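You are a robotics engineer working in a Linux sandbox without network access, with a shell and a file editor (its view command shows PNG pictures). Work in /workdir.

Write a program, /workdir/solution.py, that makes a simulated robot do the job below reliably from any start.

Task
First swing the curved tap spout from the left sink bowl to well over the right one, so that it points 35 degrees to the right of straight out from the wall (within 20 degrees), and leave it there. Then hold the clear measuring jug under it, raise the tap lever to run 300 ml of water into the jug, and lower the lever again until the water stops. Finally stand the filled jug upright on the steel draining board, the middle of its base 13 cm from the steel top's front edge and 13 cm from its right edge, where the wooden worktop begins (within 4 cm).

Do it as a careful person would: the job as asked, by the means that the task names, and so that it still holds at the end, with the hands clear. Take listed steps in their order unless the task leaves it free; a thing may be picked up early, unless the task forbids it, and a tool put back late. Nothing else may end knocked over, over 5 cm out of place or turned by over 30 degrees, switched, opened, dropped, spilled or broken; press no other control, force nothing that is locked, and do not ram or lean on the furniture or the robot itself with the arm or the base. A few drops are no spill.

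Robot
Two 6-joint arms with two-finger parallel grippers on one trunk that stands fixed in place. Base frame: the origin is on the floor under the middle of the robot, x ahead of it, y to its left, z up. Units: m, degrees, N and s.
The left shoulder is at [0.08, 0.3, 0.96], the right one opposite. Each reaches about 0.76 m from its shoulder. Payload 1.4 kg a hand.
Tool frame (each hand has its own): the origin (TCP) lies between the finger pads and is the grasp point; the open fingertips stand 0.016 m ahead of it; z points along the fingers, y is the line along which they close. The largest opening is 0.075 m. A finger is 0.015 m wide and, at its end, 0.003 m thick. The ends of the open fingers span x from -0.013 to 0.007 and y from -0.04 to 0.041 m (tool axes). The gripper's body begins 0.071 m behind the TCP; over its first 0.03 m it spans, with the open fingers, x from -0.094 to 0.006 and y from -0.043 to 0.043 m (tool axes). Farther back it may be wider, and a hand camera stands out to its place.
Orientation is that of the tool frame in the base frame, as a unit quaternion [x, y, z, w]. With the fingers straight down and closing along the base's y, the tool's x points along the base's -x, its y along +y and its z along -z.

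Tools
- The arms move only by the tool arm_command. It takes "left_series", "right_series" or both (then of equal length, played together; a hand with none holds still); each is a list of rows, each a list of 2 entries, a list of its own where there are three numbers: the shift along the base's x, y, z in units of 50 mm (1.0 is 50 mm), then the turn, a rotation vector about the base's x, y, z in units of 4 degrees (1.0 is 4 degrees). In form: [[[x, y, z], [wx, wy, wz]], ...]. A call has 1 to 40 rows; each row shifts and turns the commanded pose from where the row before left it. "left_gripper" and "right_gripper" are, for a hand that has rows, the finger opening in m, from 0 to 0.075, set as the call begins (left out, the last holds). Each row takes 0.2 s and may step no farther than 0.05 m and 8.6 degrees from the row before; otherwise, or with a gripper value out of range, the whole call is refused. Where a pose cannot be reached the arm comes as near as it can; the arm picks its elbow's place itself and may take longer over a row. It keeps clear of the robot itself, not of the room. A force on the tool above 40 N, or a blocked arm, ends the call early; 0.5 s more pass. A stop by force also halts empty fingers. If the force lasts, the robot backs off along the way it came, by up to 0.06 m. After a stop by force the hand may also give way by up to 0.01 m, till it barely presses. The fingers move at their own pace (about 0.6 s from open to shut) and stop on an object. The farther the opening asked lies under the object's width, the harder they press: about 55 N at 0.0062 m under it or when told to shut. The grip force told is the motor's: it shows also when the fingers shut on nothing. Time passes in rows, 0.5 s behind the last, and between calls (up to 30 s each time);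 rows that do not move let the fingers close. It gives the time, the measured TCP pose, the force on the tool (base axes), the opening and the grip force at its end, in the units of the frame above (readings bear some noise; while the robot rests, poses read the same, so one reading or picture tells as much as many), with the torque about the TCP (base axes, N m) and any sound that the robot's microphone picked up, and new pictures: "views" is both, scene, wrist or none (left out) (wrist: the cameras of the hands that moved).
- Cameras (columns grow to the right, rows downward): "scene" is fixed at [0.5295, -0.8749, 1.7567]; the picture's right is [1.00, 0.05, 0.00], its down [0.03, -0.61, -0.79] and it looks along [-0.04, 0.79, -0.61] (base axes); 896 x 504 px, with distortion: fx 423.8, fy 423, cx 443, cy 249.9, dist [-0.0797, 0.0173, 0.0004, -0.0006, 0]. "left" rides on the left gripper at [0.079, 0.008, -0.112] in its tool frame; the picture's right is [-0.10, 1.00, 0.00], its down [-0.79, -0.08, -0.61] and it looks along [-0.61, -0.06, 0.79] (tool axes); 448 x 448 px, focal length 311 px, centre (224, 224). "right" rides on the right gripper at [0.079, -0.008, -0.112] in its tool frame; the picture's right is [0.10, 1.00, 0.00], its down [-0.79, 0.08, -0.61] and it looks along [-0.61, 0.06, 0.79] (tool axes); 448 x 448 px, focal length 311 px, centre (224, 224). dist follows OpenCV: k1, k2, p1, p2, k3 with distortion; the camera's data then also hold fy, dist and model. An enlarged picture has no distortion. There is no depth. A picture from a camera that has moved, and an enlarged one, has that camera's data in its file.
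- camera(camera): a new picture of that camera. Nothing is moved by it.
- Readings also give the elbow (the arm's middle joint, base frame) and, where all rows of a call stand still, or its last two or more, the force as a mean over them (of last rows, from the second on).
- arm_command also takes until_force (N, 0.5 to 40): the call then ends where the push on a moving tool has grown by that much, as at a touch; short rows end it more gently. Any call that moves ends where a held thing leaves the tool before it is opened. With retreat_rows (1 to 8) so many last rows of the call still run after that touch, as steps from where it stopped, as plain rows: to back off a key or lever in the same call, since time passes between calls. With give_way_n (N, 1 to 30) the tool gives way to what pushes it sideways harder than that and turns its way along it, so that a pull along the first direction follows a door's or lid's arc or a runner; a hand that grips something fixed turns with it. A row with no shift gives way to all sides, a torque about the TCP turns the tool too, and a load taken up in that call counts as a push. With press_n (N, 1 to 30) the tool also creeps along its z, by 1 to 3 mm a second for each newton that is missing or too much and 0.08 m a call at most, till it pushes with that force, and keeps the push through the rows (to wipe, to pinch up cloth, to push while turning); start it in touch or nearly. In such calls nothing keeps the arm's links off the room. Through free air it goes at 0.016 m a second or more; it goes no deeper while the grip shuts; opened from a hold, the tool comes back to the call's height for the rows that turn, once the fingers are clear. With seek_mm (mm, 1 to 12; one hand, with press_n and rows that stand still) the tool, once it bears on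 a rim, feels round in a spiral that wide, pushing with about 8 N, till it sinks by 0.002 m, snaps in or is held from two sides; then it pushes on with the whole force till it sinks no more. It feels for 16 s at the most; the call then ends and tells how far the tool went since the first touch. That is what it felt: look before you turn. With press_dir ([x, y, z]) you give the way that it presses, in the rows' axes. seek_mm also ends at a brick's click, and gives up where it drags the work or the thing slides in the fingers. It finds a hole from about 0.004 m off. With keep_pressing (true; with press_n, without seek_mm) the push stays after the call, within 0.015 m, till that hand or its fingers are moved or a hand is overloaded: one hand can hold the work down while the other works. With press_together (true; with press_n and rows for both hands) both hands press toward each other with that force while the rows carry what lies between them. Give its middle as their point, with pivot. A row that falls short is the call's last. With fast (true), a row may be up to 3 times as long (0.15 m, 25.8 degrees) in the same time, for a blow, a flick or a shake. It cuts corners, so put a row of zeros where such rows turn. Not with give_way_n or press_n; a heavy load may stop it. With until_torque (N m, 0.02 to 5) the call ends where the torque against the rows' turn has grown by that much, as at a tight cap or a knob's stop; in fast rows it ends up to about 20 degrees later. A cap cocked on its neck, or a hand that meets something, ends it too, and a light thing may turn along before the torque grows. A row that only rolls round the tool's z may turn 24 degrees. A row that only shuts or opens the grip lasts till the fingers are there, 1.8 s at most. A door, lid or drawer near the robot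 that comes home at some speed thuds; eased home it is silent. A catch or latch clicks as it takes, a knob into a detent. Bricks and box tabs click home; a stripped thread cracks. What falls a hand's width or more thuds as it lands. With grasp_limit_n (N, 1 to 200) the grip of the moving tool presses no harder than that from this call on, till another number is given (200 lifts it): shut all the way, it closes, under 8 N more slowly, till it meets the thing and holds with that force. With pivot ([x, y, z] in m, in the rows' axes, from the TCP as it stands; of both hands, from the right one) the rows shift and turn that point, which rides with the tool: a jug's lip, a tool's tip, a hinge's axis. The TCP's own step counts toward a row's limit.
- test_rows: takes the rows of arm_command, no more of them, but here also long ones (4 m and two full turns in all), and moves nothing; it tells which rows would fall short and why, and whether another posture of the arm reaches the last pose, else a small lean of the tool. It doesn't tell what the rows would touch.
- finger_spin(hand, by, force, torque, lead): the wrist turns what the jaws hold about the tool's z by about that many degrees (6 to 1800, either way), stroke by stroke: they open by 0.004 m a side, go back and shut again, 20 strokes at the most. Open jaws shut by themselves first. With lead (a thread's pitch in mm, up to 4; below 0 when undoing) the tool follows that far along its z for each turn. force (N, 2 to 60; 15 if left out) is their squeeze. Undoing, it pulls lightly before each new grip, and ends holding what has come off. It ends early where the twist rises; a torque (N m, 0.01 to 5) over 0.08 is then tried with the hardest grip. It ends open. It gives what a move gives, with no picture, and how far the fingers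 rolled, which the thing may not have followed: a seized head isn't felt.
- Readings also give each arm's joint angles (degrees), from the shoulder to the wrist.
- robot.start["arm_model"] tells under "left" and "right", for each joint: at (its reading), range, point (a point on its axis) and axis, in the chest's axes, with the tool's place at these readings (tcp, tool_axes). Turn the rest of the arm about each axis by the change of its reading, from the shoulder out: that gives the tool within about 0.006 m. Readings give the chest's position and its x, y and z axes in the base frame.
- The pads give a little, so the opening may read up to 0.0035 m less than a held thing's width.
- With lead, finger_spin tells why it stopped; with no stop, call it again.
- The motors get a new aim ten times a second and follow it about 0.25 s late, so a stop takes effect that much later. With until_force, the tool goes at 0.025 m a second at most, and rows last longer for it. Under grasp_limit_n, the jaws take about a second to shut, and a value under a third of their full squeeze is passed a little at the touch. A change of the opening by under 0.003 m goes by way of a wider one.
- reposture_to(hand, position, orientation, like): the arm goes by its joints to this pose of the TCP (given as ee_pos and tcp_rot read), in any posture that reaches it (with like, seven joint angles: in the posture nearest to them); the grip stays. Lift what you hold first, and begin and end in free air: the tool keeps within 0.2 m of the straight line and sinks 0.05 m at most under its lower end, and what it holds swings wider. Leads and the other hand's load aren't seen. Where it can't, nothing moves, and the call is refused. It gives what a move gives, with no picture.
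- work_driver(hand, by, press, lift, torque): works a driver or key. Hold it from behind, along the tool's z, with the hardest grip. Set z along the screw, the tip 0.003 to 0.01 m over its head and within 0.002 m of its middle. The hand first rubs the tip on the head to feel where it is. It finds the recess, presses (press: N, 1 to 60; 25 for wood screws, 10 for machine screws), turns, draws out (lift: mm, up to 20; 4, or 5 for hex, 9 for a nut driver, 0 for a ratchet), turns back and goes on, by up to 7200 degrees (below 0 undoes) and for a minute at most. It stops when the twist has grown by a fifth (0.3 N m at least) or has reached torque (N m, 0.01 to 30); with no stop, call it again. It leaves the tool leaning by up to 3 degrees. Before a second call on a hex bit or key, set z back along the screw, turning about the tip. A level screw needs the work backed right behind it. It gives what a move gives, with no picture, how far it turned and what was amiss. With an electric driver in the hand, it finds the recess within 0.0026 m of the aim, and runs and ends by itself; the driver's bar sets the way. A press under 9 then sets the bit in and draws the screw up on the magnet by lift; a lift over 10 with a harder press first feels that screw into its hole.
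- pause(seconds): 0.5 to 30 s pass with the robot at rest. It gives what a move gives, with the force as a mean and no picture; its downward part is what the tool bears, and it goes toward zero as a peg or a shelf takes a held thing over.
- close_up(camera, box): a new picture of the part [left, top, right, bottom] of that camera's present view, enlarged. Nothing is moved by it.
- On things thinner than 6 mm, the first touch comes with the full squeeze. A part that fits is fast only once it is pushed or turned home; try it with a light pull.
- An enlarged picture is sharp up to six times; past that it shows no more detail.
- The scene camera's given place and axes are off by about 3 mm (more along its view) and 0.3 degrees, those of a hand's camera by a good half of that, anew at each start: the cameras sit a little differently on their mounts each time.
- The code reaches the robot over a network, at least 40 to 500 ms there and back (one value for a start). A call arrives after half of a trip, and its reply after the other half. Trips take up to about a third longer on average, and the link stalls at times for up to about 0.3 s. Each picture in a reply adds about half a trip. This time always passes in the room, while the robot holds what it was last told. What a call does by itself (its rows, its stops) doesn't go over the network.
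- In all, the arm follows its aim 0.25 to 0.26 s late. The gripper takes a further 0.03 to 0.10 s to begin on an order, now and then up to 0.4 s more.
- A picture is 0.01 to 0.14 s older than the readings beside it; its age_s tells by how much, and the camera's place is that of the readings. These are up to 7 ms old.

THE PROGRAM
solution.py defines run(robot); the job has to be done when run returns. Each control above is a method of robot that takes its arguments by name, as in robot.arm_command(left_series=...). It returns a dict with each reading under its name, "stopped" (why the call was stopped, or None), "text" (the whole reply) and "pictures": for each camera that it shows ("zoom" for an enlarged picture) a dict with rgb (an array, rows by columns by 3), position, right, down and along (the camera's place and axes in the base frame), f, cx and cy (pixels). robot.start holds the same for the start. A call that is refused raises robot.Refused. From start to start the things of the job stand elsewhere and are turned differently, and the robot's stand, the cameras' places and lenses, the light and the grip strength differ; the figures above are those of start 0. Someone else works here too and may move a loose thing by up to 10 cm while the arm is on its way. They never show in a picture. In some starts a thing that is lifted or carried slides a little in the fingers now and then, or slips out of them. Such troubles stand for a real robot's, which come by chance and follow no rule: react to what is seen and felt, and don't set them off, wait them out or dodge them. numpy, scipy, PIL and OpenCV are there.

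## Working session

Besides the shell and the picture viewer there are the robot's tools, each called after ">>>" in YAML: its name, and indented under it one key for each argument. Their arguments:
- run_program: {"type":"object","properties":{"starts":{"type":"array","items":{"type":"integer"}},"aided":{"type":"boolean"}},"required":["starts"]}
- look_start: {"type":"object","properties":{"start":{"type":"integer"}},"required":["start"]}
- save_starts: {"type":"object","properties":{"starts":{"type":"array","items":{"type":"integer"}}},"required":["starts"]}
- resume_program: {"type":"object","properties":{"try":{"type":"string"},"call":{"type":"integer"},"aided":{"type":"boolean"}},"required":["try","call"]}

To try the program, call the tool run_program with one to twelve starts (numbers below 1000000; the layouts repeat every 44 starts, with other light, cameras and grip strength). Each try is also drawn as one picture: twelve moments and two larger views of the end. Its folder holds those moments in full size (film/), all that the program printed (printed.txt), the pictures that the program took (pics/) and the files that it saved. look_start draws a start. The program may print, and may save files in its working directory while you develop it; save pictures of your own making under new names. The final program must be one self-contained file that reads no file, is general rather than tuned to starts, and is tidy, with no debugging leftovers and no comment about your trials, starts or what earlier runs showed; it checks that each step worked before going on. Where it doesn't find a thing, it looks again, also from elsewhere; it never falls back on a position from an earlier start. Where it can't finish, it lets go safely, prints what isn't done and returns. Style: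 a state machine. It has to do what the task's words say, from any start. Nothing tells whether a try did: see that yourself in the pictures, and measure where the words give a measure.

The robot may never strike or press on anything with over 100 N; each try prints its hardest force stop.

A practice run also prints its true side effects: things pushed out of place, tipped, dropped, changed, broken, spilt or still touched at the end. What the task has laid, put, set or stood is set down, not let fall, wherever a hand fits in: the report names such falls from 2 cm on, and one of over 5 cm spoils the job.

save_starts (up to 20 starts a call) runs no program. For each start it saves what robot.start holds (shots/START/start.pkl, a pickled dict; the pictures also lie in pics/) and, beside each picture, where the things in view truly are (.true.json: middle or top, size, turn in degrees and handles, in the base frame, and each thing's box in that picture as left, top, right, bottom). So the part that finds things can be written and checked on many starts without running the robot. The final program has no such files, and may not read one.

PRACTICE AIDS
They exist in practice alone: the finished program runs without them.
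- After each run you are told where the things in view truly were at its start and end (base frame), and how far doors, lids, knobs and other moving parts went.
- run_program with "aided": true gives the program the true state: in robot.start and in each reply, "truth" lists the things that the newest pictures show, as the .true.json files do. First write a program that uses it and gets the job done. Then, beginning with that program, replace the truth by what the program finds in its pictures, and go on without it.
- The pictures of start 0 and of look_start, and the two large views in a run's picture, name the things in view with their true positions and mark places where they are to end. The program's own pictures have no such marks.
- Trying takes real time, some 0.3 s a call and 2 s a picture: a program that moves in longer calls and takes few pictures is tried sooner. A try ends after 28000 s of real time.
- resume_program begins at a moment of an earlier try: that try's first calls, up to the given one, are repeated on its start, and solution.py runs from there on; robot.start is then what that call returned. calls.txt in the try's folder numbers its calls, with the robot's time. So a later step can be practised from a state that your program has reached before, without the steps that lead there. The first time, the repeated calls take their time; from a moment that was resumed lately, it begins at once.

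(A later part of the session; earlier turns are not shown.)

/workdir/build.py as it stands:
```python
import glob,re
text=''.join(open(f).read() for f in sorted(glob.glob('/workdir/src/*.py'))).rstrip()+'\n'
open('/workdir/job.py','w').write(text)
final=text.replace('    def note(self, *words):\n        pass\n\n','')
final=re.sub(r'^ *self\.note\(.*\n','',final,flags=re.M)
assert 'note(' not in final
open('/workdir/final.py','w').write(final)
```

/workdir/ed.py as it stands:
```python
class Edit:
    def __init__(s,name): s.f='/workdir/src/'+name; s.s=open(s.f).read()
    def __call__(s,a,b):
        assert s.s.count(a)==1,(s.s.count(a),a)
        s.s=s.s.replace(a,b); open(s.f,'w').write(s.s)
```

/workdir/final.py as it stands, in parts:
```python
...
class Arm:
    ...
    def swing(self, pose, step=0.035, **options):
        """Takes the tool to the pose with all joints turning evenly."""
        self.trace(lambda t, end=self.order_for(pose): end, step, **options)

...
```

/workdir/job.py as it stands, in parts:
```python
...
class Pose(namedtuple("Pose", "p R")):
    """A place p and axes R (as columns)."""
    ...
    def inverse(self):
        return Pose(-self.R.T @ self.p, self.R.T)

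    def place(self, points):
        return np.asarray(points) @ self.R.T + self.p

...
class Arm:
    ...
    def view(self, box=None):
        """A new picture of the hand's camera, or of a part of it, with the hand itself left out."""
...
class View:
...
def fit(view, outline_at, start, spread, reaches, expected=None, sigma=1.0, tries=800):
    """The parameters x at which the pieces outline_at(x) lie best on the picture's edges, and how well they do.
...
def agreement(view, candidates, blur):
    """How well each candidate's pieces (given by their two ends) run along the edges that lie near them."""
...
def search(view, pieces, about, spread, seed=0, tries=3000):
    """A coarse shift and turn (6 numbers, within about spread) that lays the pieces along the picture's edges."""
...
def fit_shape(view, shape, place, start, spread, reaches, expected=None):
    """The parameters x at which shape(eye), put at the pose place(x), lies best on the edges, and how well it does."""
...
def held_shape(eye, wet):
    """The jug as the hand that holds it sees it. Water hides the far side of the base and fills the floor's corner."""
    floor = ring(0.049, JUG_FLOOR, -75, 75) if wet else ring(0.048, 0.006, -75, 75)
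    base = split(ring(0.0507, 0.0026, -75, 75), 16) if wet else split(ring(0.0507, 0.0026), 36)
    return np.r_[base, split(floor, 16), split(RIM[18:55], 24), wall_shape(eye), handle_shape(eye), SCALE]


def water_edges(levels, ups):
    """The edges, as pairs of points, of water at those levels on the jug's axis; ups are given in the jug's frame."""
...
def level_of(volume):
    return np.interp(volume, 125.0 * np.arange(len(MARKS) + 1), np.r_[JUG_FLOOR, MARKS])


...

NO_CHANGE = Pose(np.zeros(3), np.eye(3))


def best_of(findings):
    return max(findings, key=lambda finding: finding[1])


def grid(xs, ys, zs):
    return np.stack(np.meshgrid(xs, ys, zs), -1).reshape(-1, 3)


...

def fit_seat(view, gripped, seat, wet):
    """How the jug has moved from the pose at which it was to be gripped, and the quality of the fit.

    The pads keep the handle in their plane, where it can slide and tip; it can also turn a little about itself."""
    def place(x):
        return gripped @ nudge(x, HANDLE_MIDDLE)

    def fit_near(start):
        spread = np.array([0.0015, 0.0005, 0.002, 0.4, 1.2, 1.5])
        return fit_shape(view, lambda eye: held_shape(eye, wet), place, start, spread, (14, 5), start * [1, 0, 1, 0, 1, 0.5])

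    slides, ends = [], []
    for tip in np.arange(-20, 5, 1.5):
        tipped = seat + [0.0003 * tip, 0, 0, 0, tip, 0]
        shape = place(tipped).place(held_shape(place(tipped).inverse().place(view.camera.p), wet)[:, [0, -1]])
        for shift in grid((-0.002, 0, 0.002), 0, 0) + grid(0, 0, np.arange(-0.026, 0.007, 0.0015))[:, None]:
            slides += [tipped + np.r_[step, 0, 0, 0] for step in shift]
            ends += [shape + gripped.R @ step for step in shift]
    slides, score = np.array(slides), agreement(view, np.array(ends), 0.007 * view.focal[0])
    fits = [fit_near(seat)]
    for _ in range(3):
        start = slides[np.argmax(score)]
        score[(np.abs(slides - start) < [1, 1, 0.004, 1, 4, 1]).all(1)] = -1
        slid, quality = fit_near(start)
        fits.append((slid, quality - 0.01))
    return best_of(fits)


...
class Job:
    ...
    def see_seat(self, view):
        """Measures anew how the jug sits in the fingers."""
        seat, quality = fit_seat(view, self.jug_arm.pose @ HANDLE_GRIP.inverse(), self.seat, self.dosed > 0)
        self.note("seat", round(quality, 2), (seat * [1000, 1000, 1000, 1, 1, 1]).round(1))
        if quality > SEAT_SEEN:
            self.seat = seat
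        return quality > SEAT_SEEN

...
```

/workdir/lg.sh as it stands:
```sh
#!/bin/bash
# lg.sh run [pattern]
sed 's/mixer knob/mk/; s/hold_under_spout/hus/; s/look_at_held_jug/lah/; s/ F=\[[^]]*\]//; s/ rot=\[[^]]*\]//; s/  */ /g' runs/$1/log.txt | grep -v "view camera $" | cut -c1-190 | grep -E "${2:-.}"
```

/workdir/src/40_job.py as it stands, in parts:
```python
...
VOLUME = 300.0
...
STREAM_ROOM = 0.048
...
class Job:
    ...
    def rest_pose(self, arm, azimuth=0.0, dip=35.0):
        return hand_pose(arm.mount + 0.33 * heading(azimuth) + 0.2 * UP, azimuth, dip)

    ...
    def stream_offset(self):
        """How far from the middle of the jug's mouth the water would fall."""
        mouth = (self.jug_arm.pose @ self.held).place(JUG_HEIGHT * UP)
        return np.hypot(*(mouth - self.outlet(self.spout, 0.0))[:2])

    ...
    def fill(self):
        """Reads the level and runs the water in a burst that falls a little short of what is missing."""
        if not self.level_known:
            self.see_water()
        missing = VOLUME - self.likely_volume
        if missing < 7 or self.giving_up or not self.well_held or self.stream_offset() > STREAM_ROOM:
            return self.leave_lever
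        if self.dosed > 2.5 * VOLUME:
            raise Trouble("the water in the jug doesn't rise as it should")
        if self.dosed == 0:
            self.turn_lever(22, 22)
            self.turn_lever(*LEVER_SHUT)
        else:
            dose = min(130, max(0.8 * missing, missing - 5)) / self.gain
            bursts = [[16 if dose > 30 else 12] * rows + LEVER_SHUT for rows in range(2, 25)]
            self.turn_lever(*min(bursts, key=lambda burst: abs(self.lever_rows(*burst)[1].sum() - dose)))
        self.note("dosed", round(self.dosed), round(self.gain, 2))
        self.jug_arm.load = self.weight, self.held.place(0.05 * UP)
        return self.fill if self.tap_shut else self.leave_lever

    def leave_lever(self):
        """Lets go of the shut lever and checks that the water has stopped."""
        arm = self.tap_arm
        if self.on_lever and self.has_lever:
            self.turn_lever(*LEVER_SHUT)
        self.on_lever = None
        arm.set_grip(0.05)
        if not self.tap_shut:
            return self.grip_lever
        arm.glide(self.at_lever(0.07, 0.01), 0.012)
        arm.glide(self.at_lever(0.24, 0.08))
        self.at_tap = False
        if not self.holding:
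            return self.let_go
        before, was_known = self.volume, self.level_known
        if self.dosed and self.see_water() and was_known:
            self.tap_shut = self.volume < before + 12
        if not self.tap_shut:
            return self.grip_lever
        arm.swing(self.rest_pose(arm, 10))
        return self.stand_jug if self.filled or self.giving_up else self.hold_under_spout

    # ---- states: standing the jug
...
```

```bash
cd /workdir && cp job.py dev/job_old.py && python3 - <<'E'
from ed import Edit
rep=Edit('30_vision.py')
rep('''def fit_seat(view, gripped, seat, wet):
    """How the jug has moved from the pose at which it was to be gripped, and the quality of the fit.
''','''def fit_seat(view, gripped, seat, volume):
    """How the jug has moved from the pose at which it was to be gripped, and the quality of the fit.
''')
rep('''    def fit_near(start):
        spread = np.array([0.0015, 0.0005, 0.002, 0.4, 1.2, 1.5])
        return fit_shape(view, lambda eye: held_shape(eye, wet), place, start, spread, (14, 5), start * [1, 0, 1, 0, 1, 0.5])

    slides, ends = [], []
    for tip in np.arange(-20, 5, 1.5):
        tipped = seat + [0.0003 * tip, 0, 0, 0, tip, 0]
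        shape = place(tipped).place(held_shape(place(tipped).inverse().place(view.camera.p), wet)[:, [0, -1]])
        for shift in grid((-0.002, 0, 0.002), 0, 0) + grid(0, 0, np.arange(-0.026, 0.007, 0.0015))[:, None]:
            slides += [tipped + np.r_[step, 0, 0, 0] for step in shift]
            ends += [shape + gripped.R @ step for step in shift]
    slides, score = np.array(slides), agreement(view, np.array(ends), 0.007 * view.focal[0])
    fits = [fit_near(seat)]
    for _ in range(3):
        start = slides[np.argmax(score)]
        score[(np.abs(slides - start) < [1, 1, 0.004, 1, 4, 1]).all(1)] = -1
        slid, quality = fit_near(start)
        fits.append((slid, quality - 0.01))
    return best_of(fits)
''','''    def shape(eye):
        return held_shape(eye, volume > 0)

    def water(jug):
        return jug.place(water_edges(level_of([volume]), jug.R[2:])[0])

    def fit_near(start):
        spread = np.array([0.0015, 0.0005, 0.002, 0.4, 1.2, 1.5])
        return fit_shape(view, shape, place, start, spread, (14, 5), start * [1, 0, 1, 0, 1, 0.5])

    slides, outlines, blur = [], [], 0.007 * view.focal[0]
    for tip in np.arange(-20, 5, 1.5):
        tipped = seat + [0.0003 * tip, 0, 0, 0, tip, 0]
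        jug = place(tipped)
        outline = jug.place(shape(jug.inverse().place(view.camera.p))[:, [0, -1]])
        outline = np.r_[outline, water(jug)] if volume else outline
        for shift in grid((-0.002, 0, 0.002), 0, np.arange(-0.026, 0.007, 0.0015)):
            slides.append(tipped + np.r_[shift, 0, 0, 0])
            outlines.append(outline + gripped.R @ shift)
    slides, score = np.array(slides), agreement(view, np.array(outlines), blur)
    fits = [fit_near(seat)]
    for _ in range(3):
        start = slides[np.argmax(score)]
        score[(np.abs(slides - start) < [1, 1, 0.004, 1, 4, 1]).all(1)] = -1
        fits.append(fit_near(start))
    merits = np.array([quality for _, quality in fits]) + [0.01, 0, 0, 0]
    if volume:
        merits += WATER_WEIGHT * agreement(view, np.array([water(place(x)) for x, _ in fits]), 2 * blur)
    return fits[np.argmax(merits)]
''')
rep('NO_CHANGE = Pose(np.zeros(3), np.eye(3))\n','NO_CHANGE = Pose(np.zeros(3), np.eye(3))\nWATER_WEIGHT = 0.1\n')
rep=Edit('40_job.py')
rep('self.seat, self.dosed > 0)','self.seat, self.likely_volume)')
E
python3 build.py; cat > t55.py <<'E'
import sys; sys.path.insert(0,'dev')
from tools import *
import job_old,re,job
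D=[d for d in pickle.load(open('dev/heldw.pkl','rb')) if d['wet']]
S=np.array([1e3,1e3,1e3,1,1,1])
def vol(d):
    v=0;dosed=then=0
    for l in open(f"runs/{d['run']}/log.txt"):
        m=re.match(r'#(\d+)',l)
        if m and int(m[1])>=d['n']: break
        m=re.search(r'> dosed (\S+)',l)
        if m: dosed=float(m[1])
        m=re.search(r'> water (\S+) (\S+)',l)
        if m and float(m[2])>.32: v,then=float(m[1]),dosed
    return v+(v+30)/(then+30)*(dosed-then)
def one(d):
    v=d['view']; v.tone=v.tone.astype(np.float32)
    x0,q0=job_old.fit_seat(v,d['gripped'],d['seat'],True)
    x,q=fit_seat(v,d['gripped'],d['seat'],vol(d)); job.WATER_WEIGHT=0
    x1,q1=fit_seat(v,d['gripped'],d['seat'],vol(d)); job.WATER_WEIGHT=.1
    v.tone=None
    return x0*S,q0,x*S,q,x1*S,q1
R=Pool(2).map(one,D); np.set_printoptions(precision=0)
for d,(x0,q0,x,q,x1,q1) in zip(D,R):
    if abs(x-x0)[[2,4]].max()>3 or abs(x1-x0)[[2,4]].max()>3 or q<.14: print(d['run'][4:],d['n'],d['tag'][:6],f'old {q0:.2f}',x0[[0,2,4]].round(),f'new {q:.2f}',x[[0,2,4]].round(),f'w0 {q1:.2f}',x1[[0,2,4]].round(),'true',d['true'][[0,2,4]].round())
print(len(D),np.percentile([r[3] for r in R],[0,1,5,10,50])*100)
E
time python3 t55.py
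```

```text
start49 110 take_j old 0.10 [ -5. -11.   3.] new 0.16 [ -9. -22.  -8.] w0 0.16 [ -9. -22.  -8.] true [ -4. -20. -11.]
start49 113 take_j old 0.11 [-1. -3.  0.] new 0.15 [ -8. -23.  -7.] w0 0.15 [ -8. -23.  -7.] true [ -4. -20. -11.]
start49 115 hold_u old 0.11 [-3. -6.  1.] new 0.16 [ -8. -21.  -8.] w0 0.16 [ -8. -21.  -8.] true [ -4. -20. -11.]
start49 117 hold_u old 0.07 [-2. -4. -2.] new 0.13 [ -7. -19.  -8.] w0 0.13 [ -7. -19.  -8.] true [ -7. -20. -12.]
start49 121 hold_u old 0.09 [-7. -8. -2.] new 0.10 [ -4. -26.  -7.] w0 0.10 [ -4. -26.  -7.] true [ -6. -19. -11.]
start49 132 fill old 0.10 [ 1. -5.  0.] new 0.12 [ -6. -25.  -7.] w0 0.12 [ -6. -25.  -7.] true [ -6. -18. -11.]
start49 134 fill old 0.08 [-7. -6. -4.] new 0.13 [ -9. -15. -11.] w0 0.13 [ -9. -15. -11.] true [ -6. -18. -11.]
start49 137 fill old 0.09 [ 0. -5.  1.] new 0.14 [ -8. -18. -10.] w0 0.14 [ -8. -18. -10.] true [ -5. -19. -11.]
start49 139 fill old 0.10 [ 1. -4.  0.] new 0.12 [ -8. -15. -13.] w0 0.12 [ -8. -15. -13.] true [ -6. -18. -11.]
start49 147 leave_ old 0.09 [ 1. -4.  0.] new 0.15 [ -3. -25.  -8.] w0 0.15 [ -3. -25.  -8.] true [ -6. -19. -10.]
start49 149 leave_ old 0.10 [ 1. -5.  1.] new 0.15 [ -7. -17. -11.] w0 0.15 [ -7. -17. -11.] true [ -6. -19. -10.]
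start49 151 hold_u old 0.10 [ 2. -4.  0.] new 0.14 [ -8. -14. -13.] w0 0.14 [ -8. -14. -13.] true [ -5. -19. -10.]
start49 161 fill old 0.10 [-7. -7. -2.] new 0.14 [ -7. -14. -12.] w0 0.14 [ -1. -32.  -4.] true [ -6. -17. -11.]
start49 163 fill old 0.09 [ 0. -6. -1.] new 0.14 [ -5. -24.  -8.] w0 0.14 [ -5. -24.  -8.] true [ -6. -17. -11.]
start49 169 leave_ old 0.12 [ -1. -17.  -6.] new 0.12 [ -1. -17.  -6.] w0 0.12 [ -1. -17.  -6.] true [ -6. -17. -11.]
start49 171 leave_ old 0.12 [ -3. -11.  -8.] new 0.14 [ -3. -24.  -8.] w0 0.14 [ -3. -24.  -8.] true [ -6. -17. -11.]
start49 173 hold_u old 0.12 [ -2. -17.  -6.] new 0.13 [ -3. -25.  -8.] w0 0.13 [ -3. -25.  -8.] true [ -6. -18. -11.]
start49 174 stand_ old 0.11 [ -4. -18.  -9.] new 0.14 [ -4. -24.  -8.] w0 0.14 [ -4. -24.  -8.] true [ -6. -18. -11.]
292 [10. 12. 15. 17. 23.]
real	2m13.851s
user	4m17.699s
sys	0m2.911s
```

```bash
cd /workdir && python3 - <<'E'
from ed import Edit
rep=Edit('30_vision.py')
rep('WATER_WEIGHT = 0.1\n','')
rep('''    def water(jug):
        return jug.place(water_edges(level_of([volume]), jug.R[2:])[0])

''','')
rep('''    slides, outlines, blur = [], [], 0.007 * view.focal[0]
''','''    slides, outlines = [], []
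''')
rep('''        outline = jug.place(shape(jug.inverse().place(view.camera.p))[:, [0, -1]])
        outline = np.r_[outline, water(jug)] if volume else outline
''','''        outline = shape(jug.inverse().place(view.camera.p))[:, [0, -1]]
        if volume:
            outline = np.r_[outline, water_edges(level_of([volume]), jug.R[2:])[0]]
''')
rep('''outlines.append(outline + gripped.R @ shift)''','''outlines.append(jug.place(outline) + gripped.R @ shift)''')
rep('''np.array(outlines), blur)''','''np.array(outlines), 0.007 * view.focal[0])''')
rep('''        fits.append(fit_near(start))
    merits = np.array([quality for _, quality in fits]) + [0.01, 0, 0, 0]
    if volume:
        merits += WATER_WEIGHT * agreement(view, np.array([water(place(x)) for x, _ in fits]), 2 * blur)
    return fits[np.argmax(merits)]
''','''        slid, quality = fit_near(start)
        fits.append((slid, quality - 0.01))
    return best_of(fits)
''')
rep=Edit('40_job.py')
rep('''        missing = VOLUME - self.likely_volume
        if missing < 7 or self.giving_up or not self.well_held or self.stream_offset() > STREAM_ROOM:
            return self.leave_lever
''','''        missing = VOLUME - self.volume
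        ready = self.level_known and self.well_held and self.stream_offset() < STREAM_ROOM
        if missing < 7 or self.giving_up or not ready:
            return self.leave_lever
''')
rep('''        arm.swing(self.rest_pose(arm, 10))
        return self.stand_jug if self.filled or self.giving_up else self.hold_under_spout
''','''        arm.swing(self.rest_pose(arm, 10))
        return self.stand_jug if self.filled or self.giving_up or not self.level_known else self.hold_under_spout
''')
E
python3 build.py; awk 'length>125{print FILENAME":"FNR": "length}' final.py | wc -l; awk 'length>120' final.py | wc -l; wc final.py
```

```text
11
30
 1303  7566 63168 final.py
```

```bash
cd /workdir; ./lg.sh 043_start1 | grep -E "sink|look left|pin|grip_lever" | cut -c1-170 | head -30; ./lg.sh 040_start43 | cut -c1-170 | head -20
```

```text
#1 locate_sink camera TRUE jug [-0.324 -0.543] yaw 77.0 tilt 0 foot 0.897 spout -45.0
 > sink 0.3 [ 0.779 0.32 -0.002]
 > look left 0.27 [-19. -7. 31.] [-3.4 -8.3 1.3] [-7.7 -0.8 -3.8]
 > look left 0.37 [-2. 0. -1.] [-0.2 -0. 0.2]
 > look left 0.32 [ 1. -1. -1.] [-0.3 0.1 -0.3]
 > look left 0.34 [ 0. -0. 1.] [ 0.1 -0.1 0. ]
 > look left 0.3 [ 1. -0. -1.] [ 0.1 0.2 -0. ]
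 > look left 0.28 [-1. 0. -1.] [-0. 0.1 -0. ]
 > look left 0.3 [-1. -0. -1.] [0. 0. 0.1]
 > look left 0.37 [1. 1. 2.] [-0.1 -0.4 0.3]
 > look left 0.31 [ 2. -1. -1.] [ 0. 0.2 -0.3]
 > look left 0.29 [-0. -0. -1.] [-0. 0.1 0. ]
 > look left 0.36 [-2. -1. 1.] [-0.2 -0.3 -0.1]
 > look left 0.31 [ 1. 3. -1.] [-0. 0.2 0.2]
 > look left 0.3 [ 1. 1. -1.] [ 0.1 0.1 -0. ]
 > look left 0.29 [ 0. -0. -0.] [-0. 0.1 0.1]
#1 locate_sink camera TRUE jug [-0.204 -0.414] yaw -174.0 tilt 0 foot 0.897 spout -45.0 mk 0.0 lever 0.0
 > sink 0.29 [ 0.788 -0.175 -0.002]
#2 t=5.9 place_hands/swing l at=[-0.416 0.364 1.158] err=[ 1 2 -4] dq=[ 0.4 0.2 0.4 -0.1] gap=0.075 
#3 place_hands/look/view camera TRUE jug [-0.204 -0.414] yaw -174.0 tilt 0 foot 0.897 spout -45.0 mk 0.0 lever 0.0
 > look left 0.24 [ -0. 1. -18.] [0.7 3.4 4.8] [ 3.4 3.4 -3.3]
#4 t=18.1 place_hands/glide r at=[-0.259 -0.126 0.992] err=[-1 -1 -5] dq=[ 1.1 -0.8 0.7 0. ] gap=0.0752 
#5 t=21.9 place_hands/swing r at=[-0.398 -0.093 1.161] err=[ 0 -1 -1] dq=[ 0.3 -0.2 0.3 -0.3] gap=0.0752 
#6 place_hands/look/view camera TRUE jug [-0.204 -0.414] yaw -174.0 tilt 0 foot 0.897 spout -45.0 mk 0.0 lever 0.0
 > look right 0.27 [-7. -3. 5.] [-0.9 -1. 0.3] [-0.8 -0.4 -1. ]
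real 68 cpu 19
```

>>> run_program:
  starts: [49,59,60,61,62,63,64,66]
  aided: true

```text
start 49: the program ran to its end; ended at 287 s after 123 calls; force stops 0; side effects: none; picture: runs/045_start49/film.png
truly, at the start (base frame, m): tap spout middle [0.753, 0.114, 1.173], turned to -45.0 degrees (shut 35.0, open -45.0); measuring jug middle [0.44, -0.419, 0.969], turned 137.0 degrees; steel draining board top [0.515, -0.42, 0.897], turned -90.0 degrees; power button middle [0.331, -0.614, 0.79], slid to -0.0 (shut 0.0, open 0.002)
truly, at the end (base frame, m): tap spout middle [0.748, 0.048, 1.173], turned to 35.4 degrees (shut 35.0, open -45.0); measuring jug middle [0.426, -0.46, 0.969], turned 132.0 degrees; steel draining board top [0.515, -0.42, 0.897], turned -90.0 degrees
truly, parts that move: tap spout turns from 35 (shut) to -45 (open) degrees: -45 at the start, -45 to 35.4 on the way, 35.4 at the end; power button slides from 0 (shut) to 2 (open) mm: -0 at the start, -0 to -0 on the way, -0 at the end; tap lever turns from 0 (shut) to 32 (open) degrees: 0 at the start, 0 to 18.5 on the way, -0 at the end; tap mixer knob turns from 0 (shut) to 60 (open) degrees: 0 at the start, -2.3 to 0 on the way, -2.1 at the end
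Done: the jug holds 296 ml.

start 59: the program ran to its end; ended at 190 s after 91 calls; force stops 0; side effects: none; picture: runs/045_start59/film.png
truly, at the start (base frame, m): tap spout middle [0.753, 0.364, 1.173], turned to -45.0 degrees (shut 35.0, open -45.0); measuring jug middle [0.403, -0.216, 0.969], turned -110.0 degrees; steel draining board top [0.515, -0.17, 0.897], turned -90.0 degrees; power button middle [0.331, -0.363, 0.79], slid to -0.0 (shut 0.0, open 0.002); tumbler middle [0.52, -0.61, 0.946], turned -90.0 degrees; mug middle [0.48, -0.77, 0.947], turned 150.0 degrees
truly, at the end (base frame, m): tap spout middle [0.748, 0.298, 1.173], turned to 35.2 degrees (shut 35.0, open -45.0); measuring jug middle [0.426, -0.219, 0.969], turned 169.0 degrees; steel draining board top [0.515, -0.17, 0.897], turned -90.0 degrees; tap lever middle [0.79, 0.387, 1.007], turned to -0.0 degrees (shut 0.0, open 32.0)
truly, parts that move: tap spout turns from 35 (shut) to -45 (open) degrees: -45 at the start, -45 to 35.2 on the way, 35.2 at the end; power button slides from 0 (shut) to 2 (open) mm: -0 at the start, -0 to -0 on the way, -0 at the end; tap lever turns from 0 (shut) to 32 (open) degrees: 0 at the start, 0 to 18.7 on the way, -0 at the end; tap mixer knob turns from 0 (shut) to 60 (open) degrees: 0 at the start, -0.6 to 0.1 on the way, -0.6 at the end
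Done: the jug holds 296 ml.

start 60: the program ran to its end; ended at 221 s after 106 calls; force stops 0; side effects: none; picture: runs/045_start60/film.png
truly, at the start (base frame, m): tap spout middle [0.753, 0.164, 1.173], turned to -45.0 degrees (shut 35.0, open -45.0); measuring jug middle [0.6, -0.46, 0.969], turned -8.0 degrees; steel draining board top [0.515, -0.37, 0.897], turned -90.0 degrees; power button middle [0.331, -0.564, 0.79], slid to -0.0 (shut 0.0, open 0.002)
truly, at the end (base frame, m): tap spout middle [0.748, 0.098, 1.173], turned to 35.1 degrees (shut 35.0, open -45.0); measuring jug middle [0.423, -0.41, 0.969], turned 137.0 degrees; steel draining board top [0.515, -0.37, 0.897], turned -90.0 degrees
truly, parts that move: tap spout turns from 35 (shut) to -45 (open) degrees: -45 at the start, -45 to 35.1 on the way, 35.1 at the end; power button slides from 0 (shut) to 2 (open) mm: -0 at the start, -0 to -0 on the way, -0 at the end; tap lever turns from 0 (shut) to 32 (open) degrees: 0 at the start, 0 to 18.7 on the way, -0 at the end; tap mixer knob turns from 0 (shut) to 60 (open) degrees: 0 at the start, -1 to 0 on the way, -1 at the end
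Done: the jug holds 295 ml.

start 61: the program ran to its end; ended at 168 s after 85 calls; force stops 0; side effects: none; picture: runs/045_start61/film.png
truly, at the start (base frame, m): tap spout middle [0.753, 0.164, 1.173], turned to -45.0 degrees (shut 35.0, open -45.0); measuring jug middle [0.545, -0.418, 0.969], turned 180.0 degrees; steel draining board top [0.515, -0.37, 0.897], turned -90.0 degrees; power button middle [0.331, -0.564, 0.79], slid to -0.0 (shut 0.0, open 0.002)
truly, at the end (base frame, m): tap spout middle [0.747, 0.098, 1.173], turned to 34.4 degrees (shut 35.0, open -45.0); measuring jug middle [0.424, -0.41, 0.969], turned 140.0 degrees; steel draining board top [0.515, -0.37, 0.897], turned -90.0 degrees
truly, parts that move: tap spout turns from 35 (shut) to -45 (open) degrees: -45 at the start, -45 to 34.4 on the way, 34.4 at the end; power button slides from 0 (shut) to 2 (open) mm: -0 at the start, -0 to -0 on the way, -0 at the end; tap lever turns from 0 (shut) to 32 (open) degrees: 0 at the start, 0 to 18.5 on the way, -0 at the end; tap mixer knob turns from 0 (shut) to 60 (open) degrees: 0 at the start, -2 to 0 on the way, -2 at the end
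Done: the jug holds 301 ml.

start 62: the program ran to its end; ended at 175 s after 75 calls; force stops 0; side effects: none; picture: runs/045_start62/film.png
truly, at the start (base frame, m): tap spout middle [0.753, 0.164, 1.173], turned to -45.0 degrees (shut 35.0, open -45.0); measuring jug middle [0.447, -0.399, 0.969], turned -169.0 degrees; power button middle [0.331, -0.564, 0.79], slid to -0.0 (shut 0.0, open 0.002)
truly, at the end (base frame, m): tap spout middle [0.747, 0.098, 1.173], turned to 34.4 degrees (shut 35.0, open -45.0); measuring jug middle [0.426, -0.414, 0.969], turned 139.0 degrees; steel draining board top [0.515, -0.37, 0.897], turned -90.0 degrees
truly, parts that move: tap spout turns from 35 (shut) to -45 (open) degrees: -45 at the start, -45 to 34.4 on the way, 34.4 at the end; power button slides from 0 (shut) to 2 (open) mm: -0 at the start, -0 to -0 on the way, -0 at the end; tap lever turns from 0 (shut) to 32 (open) degrees: 0 at the start, 0 to 18.2 on the way, -0 at the end; tap mixer knob turns from 0 (shut) to 60 (open) degrees: 0 at the start, -1.6 to 0 on the way, -0.5 at the end
Done: the jug holds 303 ml.

start 63: the program ran to its end; ended at 253 s after 105 calls; force stops 0; side effects: none; picture: runs/045_start63/film.png
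truly, at the start (base frame, m): tap spout middle [0.753, 0.264, 1.173], turned to -45.0 degrees (shut 35.0, open -45.0); measuring jug middle [0.489, -0.384, 0.969], turned -17.0 degrees; steel draining board top [0.515, -0.27, 0.897], turned -90.0 degrees; power button middle [0.331, -0.463, 0.79], slid to -0.0 (shut 0.0, open 0.002); tumbler middle [0.52, -0.71, 0.946], turned -90.0 degrees
truly, at the end (base frame, m): tap spout middle [0.747, 0.199, 1.173], turned to 33.8 degrees (shut 35.0, open -45.0); measuring jug middle [0.425, -0.318, 0.969], turned 154.0 degrees; steel draining board top [0.515, -0.27, 0.897], turned -90.0 degrees; tap lever middle [0.79, 0.287, 1.007], turned to -0.0 degrees (shut 0.0, open 32.0)
truly, parts that move: tap spout turns from 35 (shut) to -45 (open) degrees: -45 at the start, -45 to 33.8 on the way, 33.8 at the end; power button slides from 0 (shut) to 2 (open) mm: -0 at the start, -0 to -0 on the way, -0 at the end; tap lever turns from 0 (shut) to 32 (open) degrees: 0 at the start, 0 to 17.9 on the way, -0 at the end; tap mixer knob turns from 0 (shut) to 60 (open) degrees: 0 at the start, -0.6 to 0.1 on the way, -0.6 at the end
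Done: the jug holds 297 ml.

start 64: the program ran to its end; ended at 167 s after 76 calls; force stops 0; side effects: none; picture: runs/045_start64/film.png
truly, at the start (base frame, m): tap spout middle [0.753, 0.164, 1.173], turned to -45.0 degrees (shut 35.0, open -45.0); measuring jug middle [0.505, -0.315, 0.969], turned -140.0 degrees; steel draining board top [0.515, -0.37, 0.897], turned -90.0 degrees; power button middle [0.331, -0.564, 0.79], slid to -0.0 (shut 0.0, open 0.002)
truly, at the end (base frame, m): tap spout middle [0.747, 0.099, 1.173], turned to 34.0 degrees (shut 35.0, open -45.0); measuring jug middle [0.428, -0.41, 0.969], turned 140.0 degrees; steel draining board top [0.515, -0.37, 0.897], turned -90.0 degrees
truly, parts that move: tap spout turns from 35 (shut) to -45 (open) degrees: -45 at the start, -45 to 34 on the way, 34 at the end; power button slides from 0 (shut) to 2 (open) mm: -0 at the start, -0 to -0 on the way, -0 at the end; tap lever turns from 0 (shut) to 32 (open) degrees: 0 at the start, 0 to 19 on the way, -0 at the end; tap mixer knob turns from 0 (shut) to 60 (open) degrees: 0 at the start, -1.5 to 0 on the way, -1.4 at the end
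Done: the jug holds 294 ml.

start 66: the program ran to its end; ended at 249 s after 112 calls; force stops 0; side effects: none; picture: runs/045_start66/film.png
truly, at the start (base frame, m): tap spout middle [0.753, 0.264, 1.173], turned to -45.0 degrees (shut 35.0, open -45.0); measuring jug middle [0.531, -0.181, 0.969], turned 32.0 degrees; steel draining board top [0.515, -0.27, 0.897], turned -90.0 degrees; power button middle [0.331, -0.463, 0.79], slid to -0.0 (shut 0.0, open 0.002); tumbler middle [0.52, -0.71, 0.946], turned -90.0 degrees
truly, at the end (base frame, m): tap spout middle [0.748, 0.197, 1.173], turned to 35.9 degrees (shut 35.0, open -45.0); measuring jug middle [0.423, -0.315, 0.969], turned 155.0 degrees; steel draining board top [0.515, -0.27, 0.897], turned -90.0 degrees; tap lever middle [0.791, 0.287, 1.007], turned to -0.0 degrees (shut 0.0, open 32.0)
truly, parts that move: tap spout turns from 35 (shut) to -45 (open) degrees: -45 at the start, -45 to 35.9 on the way, 35.9 at the end; power button slides from 0 (shut) to 2 (open) mm: -0 at the start, -0 to -0 on the way, -0 at the end; tap lever turns from 0 (shut) to 32 (open) degrees: 0 at the start, 0 to 19.3 on the way, -0 at the end; tap mixer knob turns from 0 (shut) to 60 (open) degrees: 0 at the start, -1 to 0.1 on the way, -1 at the end
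Done: the jug holds 296 ml.
```

```bash
cd /workdir && python3 sm.py 045; cat dev/exp_stretch.py; ls runs/02[01]*/; python3 - <<'E'
import pickle,glob
s=pickle.load(open(sorted(glob.glob('shots/*/start.pkl'))[0],'rb'))
m=s['arm_model']['left']
print(m)
E
```

```text
045_start49 n123 turns 0 takes 2 jugq 0.19-0.23 seatq 0.06 z-27 tip-14 tilt16 looks<.16: 0/28 water 94/86 211/225 295/295 296/295 dosed 292
      #105 leave_lever STOP out of reach, approached as far as the arm can': 'row 1 (row
045_start59 n91 turns 1 takes 1 jugq 0.17-0.20 seatq 0.13 z-2 tip-1 tilt12 looks<.16: 3/19 water 81/74 219/210 309/294 296/309 dosed 264
045_start60 n106 turns 2 takes 1 jugq 0.20-0.24 seatq 0.18 z-7 tip-7 tilt18 looks<.16: 0/21 water 87/80 222/216 310/296 295/310 dosed 270
045_start61 n85 turns 0 takes 1 jugq 0.11-0.24 seatq 0.20 z-6 tip-0 tilt11 looks<.16: 0/20 water 87/80 224/216 315/299 301/315 dosed 270
      #24 take q0.11 e19 y153
045_start62 n75 turns 0 takes 1 jugq 0.21-0.23 seatq 0.17 z-6 tip0 tilt10 looks<.16: 0/17 water 94/92 227/225 304/296 303/304 dosed 289
045_start63 n105 turns 2 takes 1 jugq 0.22-0.24 seatq 0.18 z-5 tip1 tilt10 looks<.16: 0/21 water 101/98 233/233 298/294 297/298 dosed 288
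045_start64 n76 turns 0 takes 1 jugq 0.21-0.21 seatq 0.14 z-1 tip-2 tilt11 looks<.16: 1/17 water 87/80 221/216 295/295 294/295 dosed 270
045_start66 n112 turns 2 takes 1 jugq 0.09-0.23 seatq 0.19 z-5 tip-4 tilt14 looks<.16: 0/24 water 98/92 238/226 298/296 296/298 dosed 267
import sys; sys.path.insert(0,'/workdir/dev')
import harness
from harness import *
class X(Job):
    def check_spout(s):
        a=s.tap_arm; R=s.link.robot.r
        def show(tag,r=None):
            if r is not None: s.link.readings=r; s.link.robot.read={k:v for k,v in r.items() if k.startswith(('left_','right_'))}
            q=np.array(a.reading('joint angles')); qq=np.array([q[0]*-1,q[1],q[3],q[4],90-q[5],q[6]])
            out=[]
            rj=a.read_joints; rj[1:4]=qq[1:4]
            pic=s.link.call('camera',camera='left')['pictures']['left']
            for db in 0,25,45,58:
                t=rj+a.offsets; b=db-(t[2]-ELBOW_BEND); t[1:4]+=np.array([-.49,1,-.51])*b
                hand=chain(t)[0].shifted(a.mount); v=View(pic,hand@a.read_pose.inverse())
                for side in 1,-1: v.hide(hand.place((FINGER+[0,a.gap/2,0])*[1,side,1]))
                v.hide(hand.place(GRIPPER_FACE))
                P,ql=find_kitchen(v,hand.p,0.012,2,1); out.append((P.inverse()@hand,ql))
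            T,ql=best_of(out); qt=joints_for(T.shifted(-a.mount))
            extra={k:v for k,v in (r or {}).items() if 'reach' in k or k=='stopped' and v}
            print(tag,'read',q[[1,3,4]],'true',qt[1:4].round(1),round(ql,2),'dist',round(np.hypot(*(T.p-a.mount)[:2]),3),'z',T.p[2].round(3),'F',a.reading('wrist_force'),str(extra)[:230])
        b=16; P=hand_pose((a.mount+0.69*heading(b))*[1,1,0]+1.05*UP,b,10)
        a.swing(P.shifted(-0.15*heading(b))); a.glide(P); show('fold')
        d=a.read_pose.place(-TCP_FROM_WRIST)-MOUNT['left']; d/=np.linalg.norm(d)
        row=lambda m:[(d*m/0.05).tolist(),[0,0,0]]
        for tag,rows in ('+20',[row(.001)]*20+[row(0)]*10),('+10',[row(.002)]*5+[row(0)]*20),('+30',[row(.01)]*3+[row(0)]*25),('+100',[row(.02)]*5+[row(0)]*25):
            show(tag,R.arm_command(left_series=rows)); show('  later',R.pause(seconds=1))
        q=np.array(a.reading('joint angles')); bend=q[3]-ELBOW_BEND-1; q[[1,3,4]]+=np.array([.49,-1,.51])*bend
        rj=a.read_joints; rj[1:4]=q[[1,3,4]]; T=chain(rj)[0].shifted(MOUNT['left'])
        try:
            show('repost',R.reposture_to(hand='left',position=T.p.tolist(),orientation=Rotation.from_matrix(T.R).as_quat().tolist(),like=q.tolist())); show('  later',R.pause(seconds=1))
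        except R.Refused as e: print('refused',e)
def run(robot): harness.run(robot,X)
runs/020_start1/:
calls.txt
film.png
kept.pkl
log.txt
printed.txt
solution.py

runs/020_start4/:
calls.txt
film.png
kept.pkl
log.txt
printed.txt
solution.py

runs/021_start1/:
calls.txt
film.png
kept.pkl
log.txt
printed.txt
solution.py

runs/021_start16/:
calls.txt
film.png
kept.pkl
log.txt
printed.txt
solution.py

runs/021_start4/:
calls.txt
film.png
kept.pkl
log.txt
printed.txt
solution.py

runs/021_start6/:
calls.txt
film.png
kept.pkl
log.txt
printed.txt
solution.py
{'at': [-0.34, 4.85, 0.0, 87.43, 87.66, 89.61, -0.3], 'range': [[-148.0, 173.0], [-88.0, 118.0], [0.0, 0.0], [2.0, 175.0], [-88.0, 88.0], [2.0, 178.0], [-118.0, 118.0]], 'point': [[0.06, 0.3, -0.0409], [0.08, 0.3001, 0.0], [0.08, 0.3001, 0.0], [0.1023, 0.3002, 0.2631], [0.3495, 0.3017, 0.3132], [0.3891, 0.302, 0.2393], [0.3496, 0.3015, 0.2039]], 'axis': [[0.0, 0.0, -1.0], [-0.0059, 1.0, 0.0], [0.0, 0.0, 0.0], [-0.0059, 1.0, 0.0], [-0.0059, 1.0, 0.0], [1.0, 0.0059, 0.001], [-0.001, 0.0067, 1.0]], 'slides': [False, False, False, False, False, False, False], 'tcp': [0.3058, 0.3006, 0.0729], 'tool_axes': [[-1.0, -0.0007, -0.001], [-0.0007, 1.0, -0.0067], [0.001, -0.0067, -1.0]]}
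```

```bash
cd /workdir && for r in runs/01[89]_start1 runs/02[01]_start1; do echo $r; cut -c1-330 $r/printed.txt | head -14; done; ./lg.sh 045_start49 | grep -E "seat|set_grip|carry|water [0-9]|dosed|reach" | cut -c1-190 | tail -42
```

```text
runs/018_start1
start told [  6.5  47.6  75.9 -29.5   0.1   4. ] read [  6.5  47.6  75.9 -29.5   0.1   4. ] [-6.5, 47.6, 0.0, 75.9, -29.5, 90.1, -4.0] err [0. 0. 0.]
45 told [ 14.5  68.4  45.  -23.4   0.1   4. ] read [ 14.3  68.5  43.8 -22.6   0.1   4.1] [-14.3, 68.5, 0.0, 43.7, -22.5, 90.2, -4.1] err [ 2. -2.  5.]
  hold told [ 14.5  68.4  45.  -23.4   0.1   4. ] read [ 14.3  68.6  43.6 -22.4   0.1   4.1] [-14.3, 68.6, 0.0, 43.6, -22.5, 90.2, -4.1] err [ 2. -1.  5.]
  hold told [ 14.5  68.4  45.  -23.4   0.1   4. ] read [ 14.3  68.6  43.6 -22.4   0.1   4.1] [-14.3, 68.6, 0.0, 43.6, -22.5, 90.2, -4.1] err [ 2. -1.  5.]
  hold told [ 14.5  68.4  45.  -23.4   0.1   4. ] read [ 14.3  68.6  43.6 -22.4   0.2   4.1] [-14.3, 68.6, 0.0, 43.6, -22.5, 90.2, -4.1] err [ 2. -1.  5.]
36 told [ 14.5  72.9  36.  -18.9   0.1   4. ] read [ 14.3  74.3  33.2 -16.2   0.1   4.2] [-14.3, 74.4, 0.0, 33.1, -16.3, 90.1, -4.1] err [ 2. -1. -6.]
  hold told [ 14.5  72.9  36.  -18.9   0.1   4. ] read [ 14.3  74.2  33.5 -16.8   0.1   4.1] [-14.3, 74.4, 0.0, 33.2, -16.6, 90.1, -4.1] err [ 2. -1. -5.]
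  hold told [ 14.5  72.9  36.  -18.9   0.1   4. ] read [ 14.3  74.2  33.5 -16.8   0.2   4. ] [-14.3, 74.4, 0.0, 33.2, -16.6, 90.1, -4.1] err [ 2. -1. -5.]
  hold told [ 14.5  72.9  36.  -18.9   0.1   4. ] read [ 14.3  74.2  33.5 -16.8   0.2   4. ] [-14.3, 74.4, 0.0, 33.2, -16.6, 90.1, -4.1] err [ 2. -1. -5.]
31 told [ 14.5  75.4  31.  -16.4   0.1   4. ] read [ 14.3  79.6  27.  -12.6   0.1   4.1] [-14.3, 79.7, 0.0, 26.8, -12.5, 90.1, -4.1] err [  1.  -2. -37.]
  hold told [ 14.5  75.4  31.  -16.4   0.1   4. ] read [ 14.3  78.9  27.6 -13.8   0.3   4.1] [-14.3, 79.0, 0.0, 27.2, -13.5, 90.1, -4.1] err [  2.  -1. -27.]
  hold told [ 14.5  75.4  31.  -16.4   0.1   4. ] read [ 14.4  78.9  27.4 -13.6   0.    4.1] [-14.3, 79.0, 0.0, 27.2, -13.5, 90.1, -4.1] err [  2.  -1. -27.]
  hold told [ 14.5  75.4  31.  -16.4   0.1   4. ] read [ 14.3  78.9  27.4 -13.6   0.2   4.2] [-14.3, 79.0, 0.0, 27.3, -13.6, 90.1, -4.1] err [  2.  -1. -27.]
27 told [ 14.5  77.4  27.  -14.4   0.1   4. ] read [14.3 82.2 22.3 -9.6  0.2  4. ] [-14.3, 82.0, 0.0, 22.8, -9.9, 90.1, -4.1] err [ -0.  -2. -43.]
runs/019_start1
[-6.0, 73.3, 0.0, 29.2, -10.1, 90.8, -4.0] [0.8186, 0.3855, 0.9879]
176.8 [-6.0, 73.3, 0.0, 29.8, -10.1, 90.8, -4.0] [0.8179, 0.3853, 0.9833] 0.0499
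177.7 [-6.0, 73.3, 0.0, 29.8, -10.1, 90.8, -4.0] [0.8179, 0.3853, 0.9832] 0.0499
178.5 [-6.0, 73.3, 0.0, 29.8, -10.1, 90.8, -4.0] [0.8179, 0.3852, 0.9831] 0.0499
179.4 [-6.0, 73.3, 0.0, 29.8, -10.1, 90.8, -4.0] [0.8179, 0.3852, 0.983] 0.0499
181.0 [-6.1, 72.3, 0.0, 32.2, -11.3, 90.8, -4.0] [0.8164, 0.3856, 0.98] 0.0121
181.9 [-6.1, 72.3, 0.0, 32.2, -11.3, 90.8, -4.0] [0.8164, 0.3856, 0.98] 0.0121
runs/020_start1
runs/021_start1
 > seat 0.13 [-11.7 0.7 -14.1 0.6 -11.9 -1.4]
 > seat 0.13 [-11.7 0.7 -14.1 0.6 -11.9 -1.4]
#51 t=110.3 leave_lever/set_grip l at=[0.006 0.057 1.011] err=[0 2 3] dq=[-0.2 -0.1 0.2 0.5] gap=0.0495 
 > seat 0.12 [-12.7 -0. -16.1 1.4 -11.8 -1. ]
 > seat 0.12 [-12.6 0.3 -16.2 1.3 -11.5 -0.8]
 > seat 0.12 [ -8.7 0.7 -23.1 0.8 -8.3 -1.1]
#60 t=138.3 stand_jug/carry/sweep r at=[-0.398 -0.468 1.041] err=[ -4 3 -20] dq=[0.4 0.9 3.5 0.8] gap=0.0195 
#61 t=139.6 stand_jug/carry/sweep r at=[-0.406 -0.491 1.039] err=[ -6 4 -22] dq=[0.1 1.2 3.5 0.8] gap=0.0195 
 > seat 0.22 [ -7.9 -0.2 -15.8 -0.3 -13.5 0. ]
#63 t=142.3 stand_jug/carry/glide r at=[-0.4 -0.498 1.031] err=[ -4 3 -17] dq=[0.3 0.3 4.1 0.9] gap=0.0195 
#65 t=148.5 let_go/set_grip r at=[-0.404 -0.495 0.999] err=[1 0 2] dq=[ 0.1 -0.2 -0.4 0.1] gap=0.0749 
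#74 t=170.8 take_jug/set_grip r at=[-0.403 -0.502 0.981] err=[2 0 3] dq=[-0. -0.5 0.4 0.2] gap=0.0184 
 > seat 0.21 [-4.1 0.6 -6.2 0.2 1. -0.3]
#76 t=174.2 take_jug/carry/glide r at=[-0.401 -0.503 1.013] err=[ -7 3 -25] dq=[1.1 1.5 2.6 0.8] gap=0.0185 
 > seat 0.2 [-4.1 0.8 -6.2 0.2 1. -0.2]
 > seat 0.22 [-4. 0.8 -5.7 0.2 1. -0.2]
 > water 94.0 0.54 expected 86
 > seat 0.21 [-4.1 0.8 -6.8 0.2 1.5 -0.2]
#81 t=185.4 hus/carry/glide r at=[-0.307 -0.175 1.027] err=[-10 -7 -32] dq=[ 0.4 1.9 3.5 -0.7] gap=0.0188 
 > seat 0.2 [-6.3 0.2 -7.7 -0. -1.7 -0.7]
#83 t=190.4 hus/carry/glide r at=[-0.188 -0.12 1.011] err=[-10 -3 -32] dq=[ 0.4 1.5 4. -0.1] gap=0.0188 
#84 t=191.5 hus/carry/settle r at=[-0.186 -0.121 1.003] err=[-11 -3 -33] dq=[ 0.4 1.8 3.6 -0.1] gap=0.0188 
 > seat 0.24 [-5.6 0.9 -7.5 0.4 -1.7 -0.5]
#95 t=213.7 grip_lever/set_grip l at=[0.005 0.059 1.015] err=[ 0 4 12] dq=[-0.7 -0.5 0.3 0.6] gap=0.0089 
 > dosed 209 1.07
 > seat 0.23 [-5.5 0.8 -7.5 0.4 -1.8 0.2]
 > seat 0.23 [-6.3 0.8 -6.3 0.4 -2.6 0.1]
 > water 210.5624 0.54 expected 225
 > dosed 292 1.01
 > seat 0.22 [-6.6 0.7 -7.8 0.3 -2.1 -0.2]
 > seat 0.24 [-5.6 1. -6.6 0.4 -2.4 0.1]
 > water 294.651200000421 0.53 expected 295
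#105 t=234.6 leave_lever/set_grip l at=[0.007 0.059 1.016] err=[ 2 7 13] dq=[-0.3 -0.8 -0.5 1.6] gap=0.0493 {'left hand out of reach, approached as far as the arm can': 'row 1 (row 1: the ar
#106 t=235.9 leave_lever/set_grip l at=[0.007 0.059 1.016] err=[0 0 0] dq=[-0. 0. 0. 0.] gap=0.0493 
 > seat 0.22 [-8.1 0.6 -6.5 0.2 -3.1 -0.2]
 > seat 0.24 [-6.3 0.6 -5.8 0.3 -2.9 -0.1]
 > water 295.651200000421 0.53 expected 295
 > seat 0.23 [-8.2 0.2 -6. 0.2 -3.3 -0.4]
#114 t=261.8 stand_jug/carry/sweep r at=[-0.388 -0.511 1.048] err=[-12 7 -34] dq=[0.8 1.8 4.9 1.7] gap=0.0189 
 > seat 0.21 [-6. 0.8 -8.5 0.5 -4.6 -0.3]
#116 t=263.9 stand_jug/carry/glide r at=[-0.384 -0.514 1.043] err=[-13 8 -29] dq=[0.7 0.9 5.9 1.6] gap=0.0189 
#118 t=274.4 let_go/set_grip r at=[-0.402 -0.497 0.986] err=[0 0 0] dq=[ 0.3 -0.5 0.8 -0.3] gap=0.0749 
```

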